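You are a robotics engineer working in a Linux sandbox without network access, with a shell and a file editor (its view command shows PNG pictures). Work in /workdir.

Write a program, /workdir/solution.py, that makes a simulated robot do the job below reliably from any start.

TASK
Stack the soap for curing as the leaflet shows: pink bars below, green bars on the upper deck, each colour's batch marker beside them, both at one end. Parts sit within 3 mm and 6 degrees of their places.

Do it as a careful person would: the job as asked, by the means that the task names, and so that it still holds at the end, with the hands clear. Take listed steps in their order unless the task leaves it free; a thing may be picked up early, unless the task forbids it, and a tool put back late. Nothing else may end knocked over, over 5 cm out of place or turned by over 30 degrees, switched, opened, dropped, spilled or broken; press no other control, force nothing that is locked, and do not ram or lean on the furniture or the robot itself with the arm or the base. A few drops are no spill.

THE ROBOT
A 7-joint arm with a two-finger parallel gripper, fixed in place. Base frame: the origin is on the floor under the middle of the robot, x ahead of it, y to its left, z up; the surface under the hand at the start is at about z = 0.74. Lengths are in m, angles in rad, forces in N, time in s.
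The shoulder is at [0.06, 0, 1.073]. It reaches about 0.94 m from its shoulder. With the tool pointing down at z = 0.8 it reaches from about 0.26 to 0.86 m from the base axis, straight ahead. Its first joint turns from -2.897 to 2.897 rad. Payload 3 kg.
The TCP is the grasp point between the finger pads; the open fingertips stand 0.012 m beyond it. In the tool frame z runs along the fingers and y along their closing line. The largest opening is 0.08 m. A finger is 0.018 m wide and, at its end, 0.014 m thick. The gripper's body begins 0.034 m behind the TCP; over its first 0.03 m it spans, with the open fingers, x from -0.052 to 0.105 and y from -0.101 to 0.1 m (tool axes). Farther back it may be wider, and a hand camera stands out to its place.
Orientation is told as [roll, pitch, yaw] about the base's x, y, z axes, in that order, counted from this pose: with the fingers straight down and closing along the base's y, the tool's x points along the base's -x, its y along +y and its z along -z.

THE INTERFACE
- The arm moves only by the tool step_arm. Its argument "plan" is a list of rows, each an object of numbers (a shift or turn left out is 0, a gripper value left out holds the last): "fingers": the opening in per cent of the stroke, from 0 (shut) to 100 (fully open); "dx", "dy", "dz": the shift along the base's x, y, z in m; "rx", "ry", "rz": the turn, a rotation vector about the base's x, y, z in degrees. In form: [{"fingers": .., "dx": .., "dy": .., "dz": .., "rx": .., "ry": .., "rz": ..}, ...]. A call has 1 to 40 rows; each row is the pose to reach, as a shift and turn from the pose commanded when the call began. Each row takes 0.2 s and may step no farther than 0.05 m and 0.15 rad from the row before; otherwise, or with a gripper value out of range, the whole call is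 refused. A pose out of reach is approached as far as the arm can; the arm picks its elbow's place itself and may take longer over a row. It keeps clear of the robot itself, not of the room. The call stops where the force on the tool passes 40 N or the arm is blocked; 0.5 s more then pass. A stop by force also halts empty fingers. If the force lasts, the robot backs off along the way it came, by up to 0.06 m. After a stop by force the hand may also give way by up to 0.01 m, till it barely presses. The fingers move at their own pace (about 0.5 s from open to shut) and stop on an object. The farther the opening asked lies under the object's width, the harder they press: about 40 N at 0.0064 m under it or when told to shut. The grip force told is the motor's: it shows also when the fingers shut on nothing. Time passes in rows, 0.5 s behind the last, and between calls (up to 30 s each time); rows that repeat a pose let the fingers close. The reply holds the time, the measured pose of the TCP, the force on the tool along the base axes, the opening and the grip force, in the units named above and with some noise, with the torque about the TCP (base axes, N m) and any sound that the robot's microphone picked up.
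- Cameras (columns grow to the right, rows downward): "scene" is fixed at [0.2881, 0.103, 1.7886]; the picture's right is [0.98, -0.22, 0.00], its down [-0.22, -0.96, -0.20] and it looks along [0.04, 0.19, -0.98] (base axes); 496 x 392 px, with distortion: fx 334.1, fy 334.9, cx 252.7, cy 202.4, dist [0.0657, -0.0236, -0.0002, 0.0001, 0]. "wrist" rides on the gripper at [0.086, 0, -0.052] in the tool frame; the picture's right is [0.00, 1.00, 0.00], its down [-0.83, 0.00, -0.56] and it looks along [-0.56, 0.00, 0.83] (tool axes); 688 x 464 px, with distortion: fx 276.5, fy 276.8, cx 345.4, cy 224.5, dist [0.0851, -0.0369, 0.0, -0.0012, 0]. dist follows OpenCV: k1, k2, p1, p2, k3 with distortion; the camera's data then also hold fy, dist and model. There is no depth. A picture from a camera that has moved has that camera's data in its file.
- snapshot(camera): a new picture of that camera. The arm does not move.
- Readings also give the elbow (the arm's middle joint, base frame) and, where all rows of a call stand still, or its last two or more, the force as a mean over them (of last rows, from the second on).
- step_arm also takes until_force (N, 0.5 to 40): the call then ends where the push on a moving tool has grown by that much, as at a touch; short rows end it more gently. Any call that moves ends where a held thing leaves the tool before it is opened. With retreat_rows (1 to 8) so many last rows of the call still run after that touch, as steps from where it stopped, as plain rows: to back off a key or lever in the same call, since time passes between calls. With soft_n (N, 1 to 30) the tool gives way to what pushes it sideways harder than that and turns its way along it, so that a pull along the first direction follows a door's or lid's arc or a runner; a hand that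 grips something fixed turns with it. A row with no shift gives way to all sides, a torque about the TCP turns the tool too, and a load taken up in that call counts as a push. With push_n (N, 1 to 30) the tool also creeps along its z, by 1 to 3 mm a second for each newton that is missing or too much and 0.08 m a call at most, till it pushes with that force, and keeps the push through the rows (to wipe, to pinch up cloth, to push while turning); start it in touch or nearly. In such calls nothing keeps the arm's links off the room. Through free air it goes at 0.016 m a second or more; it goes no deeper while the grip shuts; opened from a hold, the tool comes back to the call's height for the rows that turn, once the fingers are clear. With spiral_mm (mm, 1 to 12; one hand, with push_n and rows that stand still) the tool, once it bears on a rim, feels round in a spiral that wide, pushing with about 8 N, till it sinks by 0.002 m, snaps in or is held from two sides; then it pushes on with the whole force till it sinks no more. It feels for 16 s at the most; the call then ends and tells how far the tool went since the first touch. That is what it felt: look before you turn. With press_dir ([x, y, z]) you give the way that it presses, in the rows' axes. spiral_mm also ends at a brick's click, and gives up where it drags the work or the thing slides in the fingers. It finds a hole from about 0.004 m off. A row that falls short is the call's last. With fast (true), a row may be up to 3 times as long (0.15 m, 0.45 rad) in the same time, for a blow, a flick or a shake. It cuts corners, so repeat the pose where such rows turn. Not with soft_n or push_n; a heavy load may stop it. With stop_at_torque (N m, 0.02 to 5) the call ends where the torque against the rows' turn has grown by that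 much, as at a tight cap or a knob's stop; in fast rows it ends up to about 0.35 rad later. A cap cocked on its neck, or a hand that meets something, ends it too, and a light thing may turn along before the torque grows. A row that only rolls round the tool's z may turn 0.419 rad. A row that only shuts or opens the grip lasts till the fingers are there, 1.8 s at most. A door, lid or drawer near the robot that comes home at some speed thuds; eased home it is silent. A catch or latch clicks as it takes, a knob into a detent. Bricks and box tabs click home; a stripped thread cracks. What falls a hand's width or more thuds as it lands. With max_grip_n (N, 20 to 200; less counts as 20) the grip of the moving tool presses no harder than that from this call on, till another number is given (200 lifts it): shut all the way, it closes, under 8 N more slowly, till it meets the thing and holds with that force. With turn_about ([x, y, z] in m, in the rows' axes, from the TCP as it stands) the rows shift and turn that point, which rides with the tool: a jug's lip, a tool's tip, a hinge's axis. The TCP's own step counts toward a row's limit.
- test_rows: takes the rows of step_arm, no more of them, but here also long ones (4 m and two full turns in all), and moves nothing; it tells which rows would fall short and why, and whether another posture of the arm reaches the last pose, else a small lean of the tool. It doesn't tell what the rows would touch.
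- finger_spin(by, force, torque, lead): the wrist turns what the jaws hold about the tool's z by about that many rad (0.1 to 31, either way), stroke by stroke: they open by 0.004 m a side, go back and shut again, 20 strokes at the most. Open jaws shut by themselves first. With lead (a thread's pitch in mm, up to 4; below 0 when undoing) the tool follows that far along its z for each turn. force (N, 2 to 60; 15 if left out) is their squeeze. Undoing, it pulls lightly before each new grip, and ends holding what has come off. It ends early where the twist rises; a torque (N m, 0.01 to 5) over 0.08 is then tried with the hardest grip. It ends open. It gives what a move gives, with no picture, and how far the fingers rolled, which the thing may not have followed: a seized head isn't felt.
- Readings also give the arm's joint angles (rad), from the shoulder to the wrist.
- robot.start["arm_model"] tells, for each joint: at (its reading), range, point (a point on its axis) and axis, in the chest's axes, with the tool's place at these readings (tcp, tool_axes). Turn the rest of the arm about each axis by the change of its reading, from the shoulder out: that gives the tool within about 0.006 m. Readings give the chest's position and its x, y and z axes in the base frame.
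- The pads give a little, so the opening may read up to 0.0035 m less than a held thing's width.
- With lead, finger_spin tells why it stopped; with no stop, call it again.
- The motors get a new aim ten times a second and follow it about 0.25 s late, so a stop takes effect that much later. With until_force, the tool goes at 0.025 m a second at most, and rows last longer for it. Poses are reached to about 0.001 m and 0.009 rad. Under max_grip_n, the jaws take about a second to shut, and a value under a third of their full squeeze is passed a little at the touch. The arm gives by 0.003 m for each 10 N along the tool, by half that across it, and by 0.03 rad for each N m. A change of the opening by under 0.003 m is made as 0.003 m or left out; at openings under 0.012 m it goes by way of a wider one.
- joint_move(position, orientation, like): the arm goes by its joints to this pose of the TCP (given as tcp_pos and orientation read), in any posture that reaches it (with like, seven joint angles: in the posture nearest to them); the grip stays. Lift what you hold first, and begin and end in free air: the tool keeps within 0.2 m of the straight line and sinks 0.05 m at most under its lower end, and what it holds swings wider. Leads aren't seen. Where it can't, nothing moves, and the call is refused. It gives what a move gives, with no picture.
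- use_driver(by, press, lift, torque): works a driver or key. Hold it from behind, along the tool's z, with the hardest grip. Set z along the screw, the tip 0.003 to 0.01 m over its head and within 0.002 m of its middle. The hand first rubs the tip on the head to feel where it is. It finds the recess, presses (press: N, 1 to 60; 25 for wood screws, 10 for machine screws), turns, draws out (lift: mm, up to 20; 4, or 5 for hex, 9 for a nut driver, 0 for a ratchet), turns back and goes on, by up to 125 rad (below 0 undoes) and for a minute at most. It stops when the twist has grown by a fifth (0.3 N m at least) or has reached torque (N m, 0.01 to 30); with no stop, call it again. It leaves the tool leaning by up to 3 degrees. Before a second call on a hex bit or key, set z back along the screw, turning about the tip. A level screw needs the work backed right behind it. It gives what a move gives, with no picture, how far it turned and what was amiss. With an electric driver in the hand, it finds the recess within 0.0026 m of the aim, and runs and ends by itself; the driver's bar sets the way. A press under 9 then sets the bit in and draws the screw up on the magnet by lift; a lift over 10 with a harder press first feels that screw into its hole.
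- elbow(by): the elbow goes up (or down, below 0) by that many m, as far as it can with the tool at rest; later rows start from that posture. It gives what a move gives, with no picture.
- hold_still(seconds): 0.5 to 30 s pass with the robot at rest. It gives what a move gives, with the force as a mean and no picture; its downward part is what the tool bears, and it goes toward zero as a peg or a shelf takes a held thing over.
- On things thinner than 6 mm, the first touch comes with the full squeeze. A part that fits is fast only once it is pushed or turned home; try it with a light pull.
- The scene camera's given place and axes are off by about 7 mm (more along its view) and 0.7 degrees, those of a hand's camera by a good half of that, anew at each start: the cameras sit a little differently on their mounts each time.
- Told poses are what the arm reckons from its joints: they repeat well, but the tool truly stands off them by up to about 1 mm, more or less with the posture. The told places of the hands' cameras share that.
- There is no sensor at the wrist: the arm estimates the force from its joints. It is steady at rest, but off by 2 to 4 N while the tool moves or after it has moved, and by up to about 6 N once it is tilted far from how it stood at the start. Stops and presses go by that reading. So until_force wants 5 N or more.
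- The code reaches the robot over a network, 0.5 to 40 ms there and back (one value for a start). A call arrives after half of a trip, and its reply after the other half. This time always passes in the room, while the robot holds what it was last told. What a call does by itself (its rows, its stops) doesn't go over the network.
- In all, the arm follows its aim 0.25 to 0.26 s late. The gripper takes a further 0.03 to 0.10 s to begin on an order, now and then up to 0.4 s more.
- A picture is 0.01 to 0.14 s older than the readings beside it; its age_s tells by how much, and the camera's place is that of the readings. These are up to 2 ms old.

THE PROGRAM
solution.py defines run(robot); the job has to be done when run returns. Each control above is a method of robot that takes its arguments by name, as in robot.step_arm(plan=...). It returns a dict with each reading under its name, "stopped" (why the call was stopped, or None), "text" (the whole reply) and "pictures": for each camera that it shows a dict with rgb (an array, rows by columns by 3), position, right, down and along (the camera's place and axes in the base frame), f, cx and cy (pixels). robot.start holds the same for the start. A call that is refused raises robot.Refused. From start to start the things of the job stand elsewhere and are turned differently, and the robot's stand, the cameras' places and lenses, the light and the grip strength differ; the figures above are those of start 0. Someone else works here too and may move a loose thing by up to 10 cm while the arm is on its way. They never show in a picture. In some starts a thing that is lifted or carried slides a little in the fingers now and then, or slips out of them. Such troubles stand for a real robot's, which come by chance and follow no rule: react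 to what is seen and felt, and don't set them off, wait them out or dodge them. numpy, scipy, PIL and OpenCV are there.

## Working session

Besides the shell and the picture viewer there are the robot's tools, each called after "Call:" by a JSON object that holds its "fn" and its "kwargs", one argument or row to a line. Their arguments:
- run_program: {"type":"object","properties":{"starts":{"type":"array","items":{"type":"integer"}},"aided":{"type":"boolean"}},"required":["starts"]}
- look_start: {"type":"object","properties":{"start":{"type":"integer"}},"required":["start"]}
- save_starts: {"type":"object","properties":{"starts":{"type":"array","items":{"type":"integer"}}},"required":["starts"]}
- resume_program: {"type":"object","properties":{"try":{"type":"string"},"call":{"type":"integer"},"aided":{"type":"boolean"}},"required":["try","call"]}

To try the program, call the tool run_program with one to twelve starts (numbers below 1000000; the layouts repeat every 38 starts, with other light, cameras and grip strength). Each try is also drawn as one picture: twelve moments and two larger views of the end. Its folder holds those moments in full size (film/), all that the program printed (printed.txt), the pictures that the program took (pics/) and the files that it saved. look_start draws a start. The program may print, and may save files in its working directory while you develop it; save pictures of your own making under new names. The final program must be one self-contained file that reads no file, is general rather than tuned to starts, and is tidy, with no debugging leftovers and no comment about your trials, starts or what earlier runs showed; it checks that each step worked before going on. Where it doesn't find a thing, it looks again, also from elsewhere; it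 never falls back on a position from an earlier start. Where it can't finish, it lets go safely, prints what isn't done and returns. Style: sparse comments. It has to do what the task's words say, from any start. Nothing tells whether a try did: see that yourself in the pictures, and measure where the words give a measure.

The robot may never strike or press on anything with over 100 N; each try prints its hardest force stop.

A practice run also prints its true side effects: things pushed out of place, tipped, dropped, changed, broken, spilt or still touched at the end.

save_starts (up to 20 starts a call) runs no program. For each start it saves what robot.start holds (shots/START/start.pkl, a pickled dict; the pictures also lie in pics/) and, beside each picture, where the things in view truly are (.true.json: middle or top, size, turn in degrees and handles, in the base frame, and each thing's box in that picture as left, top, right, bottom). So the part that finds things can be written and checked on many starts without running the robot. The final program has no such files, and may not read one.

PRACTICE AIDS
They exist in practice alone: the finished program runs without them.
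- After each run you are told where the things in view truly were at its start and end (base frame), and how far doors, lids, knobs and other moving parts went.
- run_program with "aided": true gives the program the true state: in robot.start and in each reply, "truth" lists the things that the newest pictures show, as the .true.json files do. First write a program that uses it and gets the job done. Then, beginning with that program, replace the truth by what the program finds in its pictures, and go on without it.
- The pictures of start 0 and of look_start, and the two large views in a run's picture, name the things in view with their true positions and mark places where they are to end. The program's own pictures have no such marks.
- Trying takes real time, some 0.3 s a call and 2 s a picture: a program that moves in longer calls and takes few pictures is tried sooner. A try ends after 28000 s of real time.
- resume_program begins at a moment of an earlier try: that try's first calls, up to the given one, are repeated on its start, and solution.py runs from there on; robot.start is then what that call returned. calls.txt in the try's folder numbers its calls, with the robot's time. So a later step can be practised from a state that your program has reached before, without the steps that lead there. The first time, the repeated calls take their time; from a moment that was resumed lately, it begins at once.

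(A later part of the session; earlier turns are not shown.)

View /workdir/v/a.png

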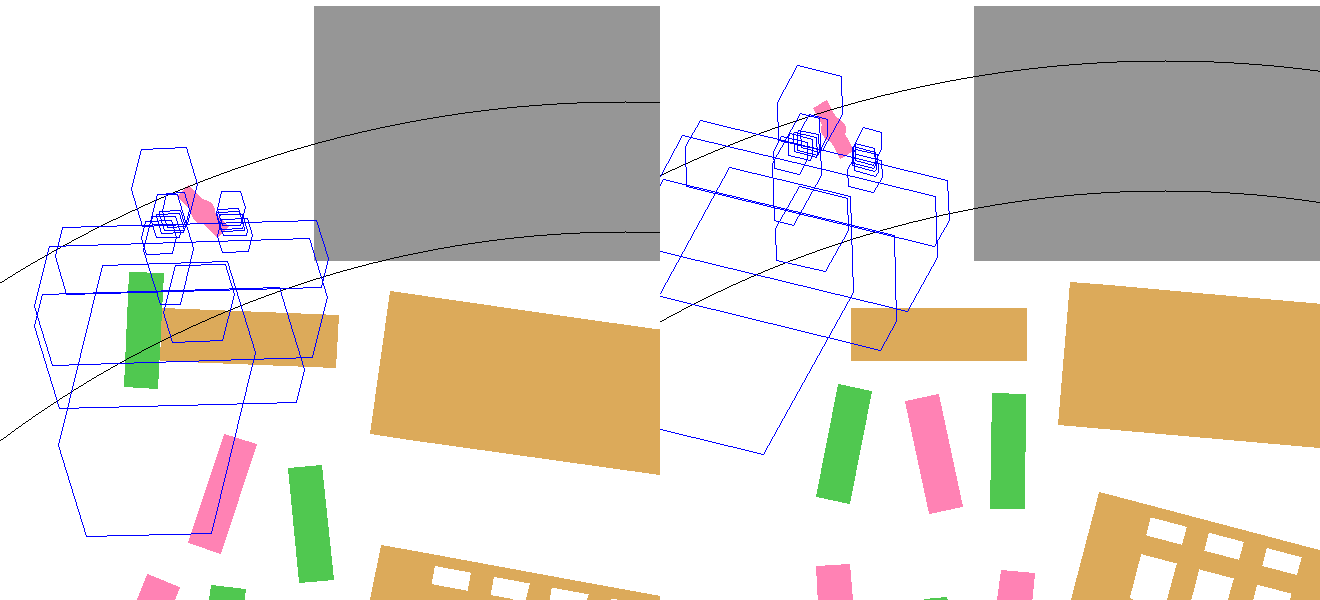

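```bash
cd /workdir; ls; ls src; wc -l src/*; cat src/a_base.py
```

```text
cal0.py
cam.py
col0.py
dl.py
lib0.py
m2.py
m3.py
m4.py
m5.py
meas.py
mo.py
pics
runs
shots
solution.py
src
start0
t1.py
t10.py
t2.py
t3.py
t4.py
t5.py
t6.py
t7.py
t8.py
t9.py
tl.py
v
x4.npy
a_base.py
b_detect.py
b_find.py
b_fit.py
c_arm.py
d_plan.py
dev.py
t_reach.py
t_survey.py
  393 src/a_base.py
  114 src/b_detect.py
   98 src/b_find.py
   88 src/b_fit.py
  126 src/c_arm.py
  175 src/d_plan.py
   24 src/dev.py
   15 src/t_reach.py
   25 src/t_survey.py
 1058 total
"""Builds the soap curing stack in the leaflet's order: pink bars and marker, posts, deck, green bars and marker.

Poses are 4x4 matrices in the base frame, lengths in m, angles in rad.
"""
import itertools
from collections import namedtuple

import cv2
import numpy as np
from scipy.optimize import least_squares
from scipy.spatial.transform import Rotation

TABLE = 0.74
DEG = np.pi / 180


class Failure(Exception):
    """The job can't go on."""


class Setback(Exception):
    """A step didn't work out, or things aren't where they were, around `spot`."""

    def __init__(self, reason, spot=None):
        super().__init__(reason)
        self.spot = spot


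# ---------------------------------------------------------------- poses

def shift(x=0.0, y=0.0, z=0.0):
    T = np.eye(4)
    T[:3, 3] = x, y, z
    return T


def turn(x=0.0, y=0.0, z=0.0):
    T = np.eye(4)
    T[:3, :3] = cv2.Rodrigues(np.array([x, y, z], float))[0]
    return T


def step(d):
    return shift(*d[:3]) @ turn(*d[3:])


def inv(T):
    out = np.eye(4)
    out[:3, :3] = T[:3, :3].T
    out[:3, 3] = -T[:3, 3] @ T[:3, :3]
    return out


def apply(T, points):
    return np.asarray(points) @ T[:3, :3].T + T[:3, 3]


def rotvec(T):
    return Rotation.from_matrix(T[:3, :3]).as_rotvec()


def heading(T):
    return np.arctan2(T[1, 0], T[0, 0])


def wrap(angle):
    return (angle + np.pi) % (2 * np.pi) - np.pi


def at_height(T, z):
    return shift(z=z - T[2, 3]) @ T


def apart(A, B):
    """Distance and angle between two poses."""
    return norm(A[:3, 3] - B[:3, 3]), np.arccos(np.clip(((A[:3, :3] * B[:3, :3]).sum() - 1) / 2, -1, 1))


def norm(v):
    return np.linalg.norm(v, axis=-1)


def ramp(x, low, high):
    return np.clip((x - low) / (high - low), 0, 1)


DOWN = turn(y=np.pi)


# ---------------------------------------------------------------- shapes

class Solid:
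    """A convex solid through rings of vertices (counter-clockwise, from the bottom up)."""

    def __init__(self, rings, sharp=True):
        rings = np.array(rings, float)
        levels, n = rings.shape[:2]
        self.corners = rings.reshape(-1, 3)
        self.centre = self.corners.mean(0)
        after = np.roll(rings, -1, 1)
        normals = np.cross(after[:-1] - rings[:-1], rings[1:] - rings[:-1]).reshape(-1, 3)
        normals = np.vstack([normals / norm(normals)[:, None], [[0, 0, -1], [0, 0, 1]]])
        self.planes = np.c_[normals, -(normals @ self.corners.T).max(1)]
        self.edges = []
        for k, i in itertools.product(range(levels), range(n)):
            below = (k - 1) * n + i if k else -2
            above = k * n + i if k < levels - 1 else -1
            self.edges.append((rings[k, i], after[k, i], below, above, sharp or k in (0, levels - 1)))
            if k < levels - 1:
                self.edges.append((rings[k, i], rings[k + 1, i], above, k * n + (i - 1) % n, sharp))

    def entry(self, eye, rays):
        """Where each ray from the eye enters the solid, in ray lengths; inf where it misses."""
        gap = self.planes[:, :3] @ eye + self.planes[:, 3]
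        rate = rays @ self.planes[:, :3].T + 1e-12
        t = -gap / rate
        first = np.where(rate < 0, t, 0).max(1)
        last = np.where(rate > 0, t, np.inf).min(1)
        return np.where(first < last, first, np.inf)


def rectangle(xs, ys, z):
    x0, x1 = sorted(xs)
    y0, y1 = sorted(ys)
    return [(x0, y0, z), (x1, y0, z), (x1, y1, z), (x0, y1, z)]


def both(half, middle=0.0):
    return middle - half, middle + half


def box(xs, ys, zs):
    return Solid([rectangle(xs, ys, z) for z in sorted(zs)])


def lathe(*profile):
    a = np.arange(20) * np.pi / 10
    return Solid([np.c_[1.006 * r * np.cos(a), 1.006 * r * np.sin(a), np.full(20, z)] for r, z in profile], False)


def spread(a, b, spacing):
    n = max(1, round(norm(np.subtract(b, a)) / spacing))
    return a + np.outer((np.arange(n) + 0.5) / n, np.subtract(b, a))


class Shape:
    """Convex solids, with sample points on their edges (for pictures) and faces (for clearance)."""

    def __init__(self, solids, spacing=0.0025, holes=()):
        self.solids, self.holes = solids, holes
        corners = np.vstack([s.corners for s in solids])
        self.low, self.high = corners.min(0), corners.max(0)
        self.centre = (self.low + self.high) / 2
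        self.radius = norm(corners - self.centre).max()
        rows = [(p, (b - a) / norm(b - a), s.centre - p, s.planes[f], s.planes[g], sharp)
                for s in solids for a, b, f, g, sharp in s.edges for p in spread(a, b, spacing)]
        # Where solids adjoin there is no edge.
        rows = [row for row, gap in zip(rows, self.distance(np.array([r[0] + 3e-4 * np.array([r[3][:3] - r[4][:3], r[4][:3] - r[3][:3]]) for r in rows]).reshape(-1, 3)).reshape(-1, 2).min(1)) if gap > 0]
        for hole, a in itertools.product(holes, np.arange(16) * np.pi / 8):
            out = np.array([np.cos(a), np.sin(a), 0])
            rows.append((hole + 0.0055 * out, (-out[1], out[0], 0), out, (0, 0, 1, 0), (0, 0, -1, 0), True))
        self.points, self.along, self.inward, self.face_a, self.face_b, self.sharp = map(np.array, zip(*rows))
        cells = np.random.default_rng(0).uniform(self.low, self.high, (4000, 3))
        self.body = cells[self.distance(cells) < -0.0015][:150]
        cell = max(0.005, 1.5 * spacing)
        cells = np.array(list(itertools.product(*(np.linspace(a, b, 2 + int((b - a) / cell)) for a, b in zip(self.low, self.high)))))
        cloud = np.vstack([corners, self.points, cells[abs(self.distance(cells) + 0.4 * cell) < 0.5 * cell]])
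        self.cloud = cloud[np.unique(np.round(cloud / 0.002), axis=0, return_index=True)[1]]

    def distance(self, points):
        """Signed distance of points from the shape, a little low off its corners."""
        return np.min([(points @ s.planes[:, :3].T + s.planes[:, 3]).max(1) for s in self.solids], 0)

    def outline(self, eye):
        """Edge points that face the eye: places, directions, inward directions, and which lie on the silhouette."""
        eye = np.append(eye, 1)
        a, b = self.face_a @ eye > 0, self.face_b @ eye > 0
        use = (a != b) | (a & b & self.sharp)
        return self.points[use], self.along[use], self.inward[use], (a != b)[use]


SLOTS = 0.046 * (np.arange(6) - 2.5)
SLOT_DEPTH = 0.008
HOLE_X, HOLE_Y = 0.157, 0.040
HOLES = np.array([(x * HOLE_X, y * HOLE_Y, 0) for x in (-1, 1) for y in (-1, 0, 1)])
PEG, POST_BODY = 0.013, 0.095
DECK_HEIGHT, BASE_HEIGHT, HOLDER_HEIGHT = 0.018, 0.028, 0.016


def rack(height):
    solids = [Solid([rectangle(both(half, x), both(0.047), z)
                     for half, z in ((0.0085, -SLOT_DEPTH), (0.0085, -0.002), (0.0065, 0))])
              for x in 0.046 * np.arange(-3, 4)]
    for s in (-1, 1):
        solids += [box((s * 0.142, s * 0.172), both(0.055), (-DECK_HEIGHT, 0)),
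                   box(both(0.142), (s * 0.047, s * 0.055), (-DECK_HEIGHT, 0)),
                   box(both(0.142), (s * 0.018, s * 0.032), (-0.014, -SLOT_DEPTH))]
    if height > DECK_HEIGHT:
        solids.append(box(both(0.172), both(0.055), (-height, -DECK_HEIGHT)))
    return Shape(solids, 0.005, HOLES)


# A rack's origin is the middle of its top; every other origin is the middle of the foot, with x across the thickness.
LOW_PEG = lathe((0.003, 0), (0.005, 0.003), (0.005, PEG))
SHAPES = {
    "bar": Shape([box(both(0.013), both(0.044), (0, 0.064))]
                 + [Solid([rectangle(both(0.0125), both(0.0045, y), 0.064), rectangle(both(0.012), both(0.002, y), 0.066)])
                    for y in (-0.03, -0.01, 0.01, 0.03)]),
    "marker": Shape([box(both(0.006), both(0.022), (0.021, 0.051)), lathe((0.009, PEG), (0.009, 0.021)), LOW_PEG], 0.0015),
    "post": Shape([lathe((0.009, PEG), (0.009, PEG + POST_BODY)), LOW_PEG,
                   lathe((0.005, PEG + POST_BODY), (0.005, 0.118), (0.003, 0.121))]),
    "base": rack(BASE_HEIGHT),
    "deck": rack(DECK_HEIGHT),
    "holder": Shape([box(both(0.0675), both(0.020), (0, HOLDER_HEIGHT))], 0.004),
    "leaflet": Shape([Solid([rectangle(both(0.212), (0, 0.195), 0), rectangle(both(0.212), (0.140, 0.144), 0.266)])], 0.008),
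}
SHAPES["leaflet"].cloud = SHAPES["leaflet"].cloud * (1.03, 1.03, 1.06) - (0, 0.006, 0)


class Thing:
    def __init__(self, kind, colour, T):
        self.kind, self.colour, self.T = kind, colour, T
        self.shape = SHAPES[kind]
        self.place = None

    def __str__(self):
        return f"{self.colour} {self.kind}" if self.kind in ("bar", "marker") else self.kind

    @property
    def centre(self):
        return apply(self.T, self.shape.centre)

    @property
    def upright(self):
        return self.T[2, 2] > 0.97

    @property
    def cloud(self):
        return apply(self.T, self.shape.cloud)

    def at(self, T):
        return Thing(self.kind, self.colour, T)

    def entry(self, eye, rays):
        out = np.full(len(rays), np.inf)
        to = self.centre - eye
        near = to @ to - (rays @ to) ** 2 / (rays ** 2).sum(1) < self.shape.radius ** 2
        if near.any():
            eye, rays = apply(inv(self.T), eye), rays[near] @ self.T[:3, :3]
            out[near] = np.min([s.entry(eye, rays) for s in self.shape.solids], 0)
        return out

    def distance(self, points):
        return self.shape.distance(apply(inv(self.T), points))

    def overlaps(self, other):
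        if norm(self.centre - other.centre) > self.shape.radius + other.shape.radius:
            return False
        return any((a.distance(apply(b.T, b.shape.body)) < -0.001).mean() > 0.04 for a, b in ((self, other), (other, self)))


def finger_solids(opening):
    """Both fingers as the hand camera sees them, slightly enlarged, in the tool frame."""
    levels = ((-0.045, 0.008, 0.027), (-0.022, 0.008, 0.027), (-0.007, 0, 0.0155), (0.0105, 0, 0.0155))
    solids = []
    for s in (-1, 1):
        rings = [rectangle(both(0.0105), (s * (opening / 2 + a - 0.0012), s * (opening / 2 + b)), z) for z, a, b in levels]
        solids += [Solid(rings[k:k + 2]) for k in range(3)]
    return solids


def hand_boxes(opening):
    """The gripper as boxes in the tool frame (rows of x, y and z spans); the first ten are the fingers."""
    w = opening / 2
    steps = ((0, 0.0145, -0.007, 0.012), (0, 0.0163, -0.0105, -0.007), (0, 0.0182, -0.013, -0.0105),
             (0.003, 0.021, -0.018, -0.013), (0.005, 0.026, -0.036, -0.018))
    fingers = [(both(0.009), sorted((s * (w + a), s * (w + b))), (z0, z1)) for s in (-1, 1) for a, b, z0, z1 in steps]
    return np.array(fingers + [
        (both(0.021), both(0.102), (-0.065, -0.034)), (both(0.032), both(0.104), (-0.130, -0.065)),
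        ((-0.053, -0.02), both(0.020), (-0.088, -0.038)), ((0.068, 0.108), both(0.018), (-0.082, -0.038)),
        ((0.02, 0.08), both(0.008), (-0.120, -0.060)), (both(0.05), both(0.05), (-0.300, -0.105)),
        (both(0.045), both(0.095), (-0.165, -0.130))])


# ---------------------------------------------------------------- pictures

def chroma(rgb):
    log = np.log(cv2.GaussianBlur(rgb.astype(np.float32), (0, 0), 0.8) + 6)
    return np.stack([log[..., 0] - log[..., 1], log[..., 2] - log[..., 1]], -1)


def colour_cast(picture):
    values = chroma(picture["rgb"])[picture["rgb"][..., 1] > 50]
    cast = np.array([0.03, -0.08])
    for reach in (0.16, 0.1):
        cast = np.median(np.vstack([values[norm(values - cast) < reach], cast]), 0)
    return cast.astype(np.float32)


class View:
    """A picture with its camera model, the likeness of each pixel to each colour, and the fingers in it."""

    # hue and half its width in degrees, and the saturations between which the likeness rises
    COLOURS = {"pink": (14, 32, 0.09, 0.19), "green": (-140, 38, 0.07, 0.16), "blue": (128, 30, 0.07, 0.16),
               "wood": (-57, 22, 0.15, 0.26), "brown": (-43, 17, 0.28, 0.45)}

    def __init__(self, picture, cast, fix=np.eye(4), tool=None, opening=None):
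        self.rgb = picture["rgb"]
        self.smooth = cv2.GaussianBlur(self.rgb, (0, 0), 0.6)
        u, _, vt = np.linalg.svd(np.array([picture["right"], picture["down"], picture["along"]]).T)
        self.told = shift(*picture["position"])
        self.told[:3, :3] = u @ vt
        self.T = self.told @ fix
        self.f = np.array([picture["f"], picture.get("fy", picture["f"])])
        self.c = np.array([picture["cx"], picture["cy"]])
        self.dist = np.array(picture.get("dist", np.zeros(5)), float)
        self.size = np.array(self.rgb.shape[1::-1])
        self.tool, self.opening = tool, opening
        raw = chroma(self.rgb)
        self.like = self.classify(raw - cast, self.COLOURS)
        # Overexposure washes out both the colour and the cast.
        glare = ramp(self.smooth.max(-1).astype(np.float32), 200, 232)
        for name, like in self.classify(2.2 * raw, ("pink", "green")).items():
            self.like[name] = np.maximum(self.like[name], glare * like)
        self.like["white"] = ramp(norm(raw - cast), 0.2, 0.11) * ramp(self.smooth[..., 1].astype(np.float32), 25, 45)
        self.frame = np.ones(self.rgb.shape[:2], np.uint8)
        self.frame[-16:] = tool is None
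        self.free = self.frame.copy()
        if tool is not None:
            for solid in finger_solids(opening):
                self.paint(self.free, apply(tool, solid.corners), 0)

    def classify(self, c, names):
        hue, saturation = np.degrees(np.arctan2(c[..., 1], c[..., 0])), norm(c)
        return {name: ramp(abs((hue - h + 180) % 360 - 180), w + 6, w - 6) * ramp(saturation, low, high)
                for name in names for h, w, low, high in [self.COLOURS[name]]}

    @property
    def eye(self):
        return self.T[:3, 3]

    def project(self, points):
        q = (np.asarray(points) - self.eye) @ self.T[:3, :3]
        z = np.maximum(q[..., 2], 1e-4)
        x, y = q[..., 0] / z, q[..., 1] / z
        r = np.minimum(x * x + y * y, 2.6)
        k1, k2, p1, p2, k3 = self.dist
        g = 1 + r * (k1 + r * (k2 + r * k3))
        xc, yc = np.clip(x, -2, 2), np.clip(y, -2, 2)
        uv = np.stack([x * g + 2 * p1 * xc * yc + p2 * (r + 2 * xc * xc), y * g + p1 * (r + 2 * yc * yc) + 2 * p2 * xc * yc], -1)
        return np.clip(uv * self.f + self.c, -2e4, 2e4)

    def rays(self, uv):
        camera = np.array([[self.f[0], 0, self.c[0]], [0, self.f[1], self.c[1]], [0, 0, 1]])
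        xy = cv2.undistortPoints(np.array(uv, float).reshape(-1, 1, 2), camera, self.dist)[:, 0]
        return np.c_[xy, np.ones(len(xy))] @ self.T[:3, :3].T

    def on_level(self, uv, z):
        rays = self.rays(uv)
        return self.eye + rays * ((z - self.eye[2]) / np.minimum(rays[:, 2:], -0.02))

    def paint(self, image, points, value):
        hull = cv2.convexHull(np.round(self.project(points)).astype(np.int32))
        cv2.fillConvexPoly(image, hull, value)

    def likeness(self, thing, uv):
        own = sample(self.like[thing.colour], uv)
        also, weight = {"marker": ("white", 0.7), "post": ("wood", 0.4)}.get(thing.kind, (None, 0))
        return np.maximum(own, weight * sample(self.like[also], uv)) if also else own

    def sees(self, points, things, depth=None):
        """Which points lie in the picture with nothing before them (or before `depth` along their rays)."""
        uv, local = self.project(points), apply(inv(self.tool), points)
        held = (abs(local[:, 1]) < self.opening / 2 + 0.002) & (local[:, 2] < 0.03) | (local[:, 0] > 0.011)
        keep = np.where(held, sample(self.frame, uv), sample(self.free, uv)) > 0.99
        rays = points[keep] - self.eye
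        first = np.min([t.entry(self.eye, rays) for t in things] + [np.full(len(rays), np.inf)], 0)
        keep[keep] = first > (1 if depth is None else depth[keep]) - 0.0008 / norm(rays)
        return keep


def sample(image, uv, method=cv2.INTER_LINEAR):
    if not uv.size:
        return np.zeros(uv.shape[:-1] + image.shape[2:], np.float32)
    grid = np.asarray(uv, np.float32).reshape(-1, uv.shape[-2], 2)
    out = cv2.remap(image, grid, None, method, borderMode=cv2.BORDER_CONSTANT, borderValue=0)
    return out.reshape(uv.shape[:-1] + image.shape[2:]).astype(np.float32)


def level_grid(centre, half, z, cell):
    a = np.arange(-round(half / cell), round(half / cell) + 1) * cell
    x, y = np.meshgrid(centre[0] + a, centre[1] + a)
    return np.stack([x, y, np.full(x.shape, z)], -1)
```

```bash
cd /workdir; cat src/b_find.py src/b_fit.py src/b_detect.py
```

```text
# ---------------------------------------------------------------- finding the racks

def table_centre(views):
    for view in views:
        v, u = np.nonzero(cv2.erode((view.like["blue"] * view.free > 0.8).astype(np.uint8), np.ones((3, 3))))
        if len(u) > 500:
            points = view.on_level(np.c_[u, v], TABLE)
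            points = points[norm(points[:, :2]) < 1.15]
            if len(points) > 500:
                return np.mean(np.percentile(points, [5, 95], axis=0), 0)
    return None


def best_matches(image, grid, template, half, yaws, count, apart):
    """Best places (score, x, y, yaw) of a pattern, given as a function of x and y, in a level map."""
    cell = grid[0, 1, 0] - grid[0, 0, 0]
    patch = level_grid((0, 0), half, 0, cell)
    scores = np.array([cv2.filter2D(image, -1, template(*apply(turn(z=-yaw), patch).transpose(2, 0, 1)[:2]).astype(np.float32),
                                    borderType=cv2.BORDER_CONSTANT) for yaw in yaws])
    best, which, found = scores.max(0), scores.argmax(0), []
    for _ in range(count):
        i = np.unravel_index(best.argmax(), best.shape)
        found.append((best[i], *grid[i][:2], yaws[which[i]]))
        best[norm(grid - grid[i]) < apart] = -1
    return found


def rack_pattern(x, y):
    inside = (abs(x) < 0.172) & (abs(y) < 0.055)
    slot = abs(x[..., None] - SLOTS).min(-1) < 0.0135
    gaps = slot & ((abs(y) < 0.015) | (abs(abs(y) - 0.04) < 0.005))
    wood = inside & ~(slot & (abs(y) < 0.047) & (abs(abs(y) - 0.025) > 0.006))
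    around = (abs(x) < 0.19) & (abs(y) < 0.073) & ((abs(x) > 0.177) | (abs(y) > 0.061))
    return wood / wood.sum() - 0.6 * gaps / gaps.sum() - 0.4 * around / around.sum()


def find_racks(view, centre, away):
    """The base and the deck on the table, with y pointing roughly along `away`, or None."""
    grid = level_grid(centre, 0.45, TABLE + 0.02, 0.003)
    uv = view.project(grid)
    lit = view.like["wood"] * ramp(view.rgb[..., 0].astype(np.float32), 35, 70)
    found = best_matches(sample(lit, uv), grid, rack_pattern, 0.205, np.arange(0, 180, 2) * DEG, 2, 0.105)
    if found[1][0] < 0.3:
        return None
    poses, blue = [], []
    for _, x, y, yaw in found:
        T = shift(x, y, TABLE) @ turn(z=yaw)
        poses.append(T if T[:2, 1] @ away[:2] > 0 else T @ turn(z=np.pi))
        gaps = np.array([(s + a, b, 0.004) for s in SLOTS for a in (-0.008, 0, 0.008) for b in np.arange(-0.012, 0.013, 0.004)])
        blue.append(sample(view.like["blue"], view.project(apply(T, gaps))).mean())
    k = int(np.argmin(blue))
    return Thing("base", "wood", poses[k] @ shift(z=BASE_HEIGHT)), Thing("deck", "wood", poses[1 - k] @ shift(z=DECK_HEIGHT))


def find_hole(view, point, reach):
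    """The pixel of a dark round hole near a point on a level face, or None."""
    sight = view.eye - point
    grid = level_grid(point, reach + 0.008, point[2], 0.0004)
    uv = view.project(grid)
    if sight[2] < 0.45 * norm(sight) or sample(view.free, uv)[::8, ::8].mean() < 0.9:
        return None
    red = sample(view.rgb, uv, cv2.INTER_CUBIC)[..., 0]
    closed = cv2.morphologyEx(red, cv2.MORPH_CLOSE, cv2.getStructuringElement(cv2.MORPH_ELLIPSE, (37, 37)))
    _, _, stats, centres = cv2.connectedComponentsWithStats((red < 0.57 * closed - 2).astype(np.uint8))
    for (left, top, w, h, area), middle in zip(stats[1:], centres[1:]):
        offset = (middle - len(grid) // 2) * 0.0004
        whole = min(left, top) > 0 and max(left + w, top + h) < len(grid)
        if whole and 380 < area < 800 and abs(w - h) < 5 and 0.7 < area / (w * h) < 0.88 and norm(offset) < reach:
            return view.project(point + np.append(offset, 0))
    return None


def calibrate(views, racks):
    """Fits the hand camera's mounting error and the racks' poses to their holes. Returns the error as a pose."""
    starts = [r.T for r in racks]

    def use(x):
        for view in views:
            view.T = view.told @ step(x[:6])
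        for r, T, d in zip(racks, starts, x[6:].reshape(-1, 3)):
            r.T = T @ shift(d[0], d[1]) @ turn(z=d[2])
        return np.vstack([apply(r.T, HOLES) for r in racks])

    def errors(x):
        holes = use(x)
        return np.concatenate([view.project(holes[k]) - uv for view, k, uv in seen] + [x[:3] / 0.01, x[3:6] / 0.02])

    x = np.zeros(6 + 3 * len(racks))
    for reach in (0.016, 0.007, 0.004):
        holes = use(x)
        seen = [(view, k, uv) for view in views for k, hole in enumerate(holes)
                for uv in [find_hole(view, hole, reach)] if uv is not None]
        if len(seen) < 16:
            return None
        x = least_squares(errors, x, loss="cauchy" if reach < 0.01 else "soft_l1", f_scale=0.5, x_scale=0.001).x
    return step(x[:6]) if np.median(abs(errors(x))) < 0.5 else None


# ---------------------------------------------------------------- fitting shapes to pictures

def edge_matches(view, thing, others, reach):
    """Pairs a thing's visible edge points with colour edges: points, normals, matched pixels, weights, silhouette flags."""
    points, along, inward, rim = thing.shape.outline(apply(inv(thing.T), view.eye))
    keep = view.sees(apply(thing.T, points), [thing, *others])
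    points, along, inward, rim = points[keep], along[keep], inward[keep], rim[keep]
    if len(points) < 6:
        return None
    uv, ahead, inside = (view.project(apply(thing.T, points + d)) for d in (0, 1e-4 * along, 1e-3 * inward))
    scale = view.f[0] / norm(apply(thing.T, points) - view.eye)
    length = norm(ahead - uv) + 1e-9
    normal = (ahead - uv)[:, ::-1] * (1, -1) / length[:, None]
    normal *= np.where(((inside - uv) * normal).sum(1) < 0, -1, 1)[:, None]
    if not len(thing.shape.holes):
        rim = rim & np.isinf(thing.entry(view.eye, view.rays(uv - 1.5 * normal)))
    pixels = np.maximum(1.2, reach * scale)[:, None]
    s = np.arange(-np.ceil(pixels.max()) - 2.5, np.ceil(pixels.max()) + 2.6, 0.5)
    line = uv[:, None] + s[:, None] * normal[:, None]
    colour, like, free = sample(view.smooth, line, cv2.INTER_CUBIC), view.likeness(thing, line), sample(view.frame, line)
    change = norm(colour[:, 2:] - colour[:, :-2])
    here, before, after = change[:, 3:-3], change[:, 2:-4], change[:, 4:-2]
    inner, outer, s = like[:, 8:], like[:, :-8], s[4:-4]
    fits = np.where(rim[:, None], (0.1 + inner) * (1 - 0.6 * outer), 0.4 * np.minimum(inner, outer))
    strength = np.minimum(here / (colour[:, 4:-4].mean(-1) + 25), 0.45) * fits * (here >= before) * (here > after)
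    strength *= (abs(s) <= pixels + 0.3) * (free[:, 4:-4] > 0.99)
    rows = np.arange(len(uv))
    best = rows, (strength * np.exp(-0.7 * (s / pixels) ** 2)).argmax(1)
    offset = s[best[1]] + 0.25 * np.clip((after[best] - before[best]) / (2 * here[best] - before[best] - after[best] + 1e-6), -1, 1)
    weight = ramp(strength[best], 0.01, 0.12) * ramp(length / scale, 2e-5, 5e-5)
    return points, normal, uv + offset[:, None] * normal, weight, rim & (length / scale > 4e-5)


def fit(thing, views, others, freedom, reaches=(0.004, 0.002, 0.001), frame=None):
    """Moves a thing onto its edges in the pictures and returns the share of its outline that meets an edge.

    `freedom` tells how far it may plausibly shift and turn along the axes of `frame` (default: level, at its middle).
    """
    frame = shift(*thing.centre) if frame is None else frame
    local, freedom = inv(frame) @ thing.T, np.array(freedom, float)
    axes = np.diag(freedom)[freedom > 0]
    x = np.zeros(len(axes))

    def errors(x):
        T = frame @ step(x @ axes) @ local
        return np.concatenate([((view.project(apply(T, m[0])) - m[2]) * m[1]).sum(1) for view, m in matches])

    for reach in reaches:
        matches = [(view, m) for view in views for m in [edge_matches(view, thing, others, reach)] if m]
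        if not matches:
            return 0.0
        weight, rim = (np.concatenate([m[k] for _, m in matches]) for k in (3, 4))
        pixel = np.concatenate([np.full(len(m[0]), norm(thing.centre - view.eye) / view.f[0]) for view, m in matches])
        now = errors(x)
        J = np.array([(errors(x + d) - now) / 1e-3 for d in 1e-3 * np.eye(len(x))]).reshape(len(x), len(now)).T
        start, left = x, now
        for width in (0.6, 0.4, 0.25, 0.25):
            w = 0.25 * weight / (1 + (left / np.maximum(0.5, width * reach / pixel)) ** 2) ** 2
            x = start - np.linalg.solve(J.T @ (w[:, None] * J) + np.eye(len(x)), J.T @ (w * now) + start)
            left = now + J @ (x - start)
        thing.T = frame @ step(x @ axes) @ local
    met = ramp(weight, 0, 0.5) * (abs(left) < np.maximum(0.9, 0.0006 / pixel))
    return met[rim].sum() / (rim.sum() + 5)


def refit(thing, views, others, freedom, offsets, frame=None):
    """Like `fit`, but from several offsets along the axes of `frame`, keeping the best."""
    frame = shift(*thing.centre) if frame is None else frame
    tries = [thing.at(frame @ step(d) @ inv(frame) @ thing.T) for d in offsets]
    supports = [fit(t, views, others, freedom, frame=frame) for t in tries]
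    k = int(np.argmax(supports))
    thing.T = tries[k].T
    return supports[k]


def filling(thing, views, others):
    """How much of a thing shows its colour where it should, and how much of it is in view (1 for a whole view)."""
    points = apply(thing.T, thing.shape.body)
    values = [view.likeness(thing, view.project(points[view.sees(points, others, thing.entry(view.eye, points - view.eye))]))
              for view in views]
    values = np.concatenate(values)
    return values.sum() / max(len(values), 1), len(values) / len(points)


ON_TABLE = (0.01, 0.01, 0, 0, 0, 0.2)
LOOSE = (0.01, 0.01, 0.01, 0.2, 0.2, 0.2)


# ---------------------------------------------------------------- finding the other things

# Resting poses on the table, each with the height at which it is looked for.
RESTS = {
    "bar": [(shift(), 0.064), (shift(-0.033, 0, 0.013) @ turn(y=90 * DEG), 0.026), (shift(0, 0.033, 0.044) @ turn(x=90 * DEG), 0.088)],
    "marker": [(shift(), 0.051), (shift(-0.025, 0, 0.0105) @ turn(y=95 * DEG), 0.0125)],
    "post": [(shift(z=0.003), 0.095), (shift(-0.06, 0, 0.009) @ turn(y=90 * DEG), 0.010)],
    "holder": [(shift(), HOLDER_HEIGHT)],
}


def level_map(views, probe, grid, known):
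    """How well the views agree that each point of a level grid has the probe's colour, known things left aside."""
    total, count = np.zeros(grid.shape[:2]), np.zeros(grid.shape[:2])
    for view in views:
        free = view.free.copy()
        for thing in known:
            if thing.centre[2] + thing.shape.radius > grid[0, 0, 2] and thing.kind not in ("base", "deck", "holder"):
                for solid in thing.shape.solids:
                    corners = apply(thing.T, solid.corners)
                    if corners[:, 2].max() > grid[0, 0, 2] - 0.004:
                        view.paint(free, np.c_[corners[:, :2], np.maximum(corners[:, 2], grid[0, 0, 2])], 0)
        uv = view.project(grid)
        sight = view.eye - grid
        weight = sample(free, uv) * ramp(sight[..., 2] / norm(sight), 0.25, 0.5)
        total += weight * view.likeness(probe, uv)
        count += weight
    return total / (count + 0.05)


def candidates(views, kind, colour, rest, centre, half, known, count, floor=TABLE):
    T, level = rest
    probe = Thing(kind, colour, T)
    grid = level_grid(centre, half, floor + level, 0.002)
    image = ramp(level_map(views, probe, grid, known), 0.3, 0.9).astype(np.float32)

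    def pattern(x, y):
        gap = probe.distance(np.c_[x.ravel(), y.ravel(), np.full(x.size, level - 0.003)]).reshape(x.shape)
        inside = gap < 0
        distance = cv2.distanceTransform((~inside).astype(np.uint8), cv2.DIST_L2, 3) * 0.002
        ring = (distance > 0.003) & (distance < 0.011)
        return inside / inside.sum() - 0.8 * ring / ring.sum()

    upright = T[2, 2] > 0.9
    yaws = np.arange(0, 1 if kind == "post" and upright else 360 if kind == "marker" and not upright else 180, 5) * DEG
    reach = 0.025 if kind == "post" and upright else probe.shape.radius + 0.012
    return [(score, probe.at(shift(x, y, floor) @ turn(z=yaw) @ T))
            for score, x, y, yaw in best_matches(image, grid, pattern, reach, yaws, count, 0.02) if score > 0.25]


def find_leaflet(views, base):
    def pattern(x, y):
        sheet = (abs(x) < 0.208) & (abs(y - 0.012) < 0.008)
        before = (abs(x) < 0.208) & (abs(y + 0.010) < 0.006)
        beside = (abs(abs(x) - 0.228) < 0.010) & (abs(y - 0.012) < 0.012)
        return sheet / sheet.sum() - 0.5 * before / before.sum() - 0.5 * beside / beside.sum()

    leaflet = Thing("leaflet", "white", np.eye(4))
    grid = level_grid(apply(base.T, (0, 0.12, 0)), 0.36, TABLE, 0.003)
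    image = level_map(views, leaflet, grid, []).astype(np.float32)
    (score, x, y, yaw), = best_matches(image, grid, pattern, 0.25, heading(base.T) + np.arange(-40, 41) * DEG, 1, 0)
    leaflet.T = shift(x, y, TABLE) @ turn(z=yaw)
    return leaflet if score > 0.45 else None


class Table:
    """The blue top, with y pointing the leaflet's way."""

    half = np.array([0.394, 0.309])

    def __init__(self, views, leaflet):
        def pattern(x, y):
            edge = np.maximum(abs(x) - self.half[0], abs(y) - self.half[1])
            return -np.sign(edge) * (abs(edge) < 0.02)

        grid = level_grid(leaflet.T[:2, 3], 0.65, TABLE, 0.005)
        image = level_map(views, Thing("holder", "blue", np.eye(4)), grid, []).astype(np.float32)
        (_, x, y, yaw), = best_matches(image, grid, pattern, 0.48, heading(leaflet.T) + np.arange(-12, 13) * DEG, 1, 0)
        self.T = shift(x, y, TABLE) @ turn(z=yaw)

    def holds(self, points, margin=0.0):
        return (abs(apply(inv(self.T), points)[..., :2]) < self.half - margin).all(-1)


def search(views, wanted, known, centre, half):
    """Looks for things, given as a list of (kind, colour), besides the known ones. Returns those found."""
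    wanted, found = list(wanted), []
    for attempt in range(3):
        offers = sorted((offer for kind, colour in set(wanted) for rest in RESTS[kind][:3 if attempt else 1]
                         for offer in candidates(views, kind, colour, rest, centre, half, known + found, wanted.count((kind, colour)) + 2)),
                        key=lambda offer: -offer[0])
        likely = []
        for score, thing in offers:
            if score > 0.5 and not any(thing.overlaps(t) for t in known + found + likely):
                likely.append(thing)
        rated = []
        for _, thing in offers:
            if not any(thing.overlaps(t) for t in known + found):
                others = known + found + [t for t in likely if t is not thing and not t.overlaps(thing)]
                support, (fill, seen) = fit(thing, views, others, ON_TABLE), filling(thing, views, others)
                if DEBUG: print('     ', attempt, thing, np.round(thing.centre, 3), '%.2f sup %.2f fill %.2f seen %.1f' % (_, support, fill, seen))
                if support > 0.45 and fill > 0.45 and seen > 0.6:
                    rated.append((support * fill, thing))
        for _, thing in sorted(rated, key=lambda r: -r[0]):
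            if (thing.kind, thing.colour) in wanted and not any(thing.overlaps(t) for t in known + found):
                wanted.remove((thing.kind, thing.colour))
                found.append(thing)
                thing.q = _
        if not wanted:
            break
    return found
DEBUG = False
```

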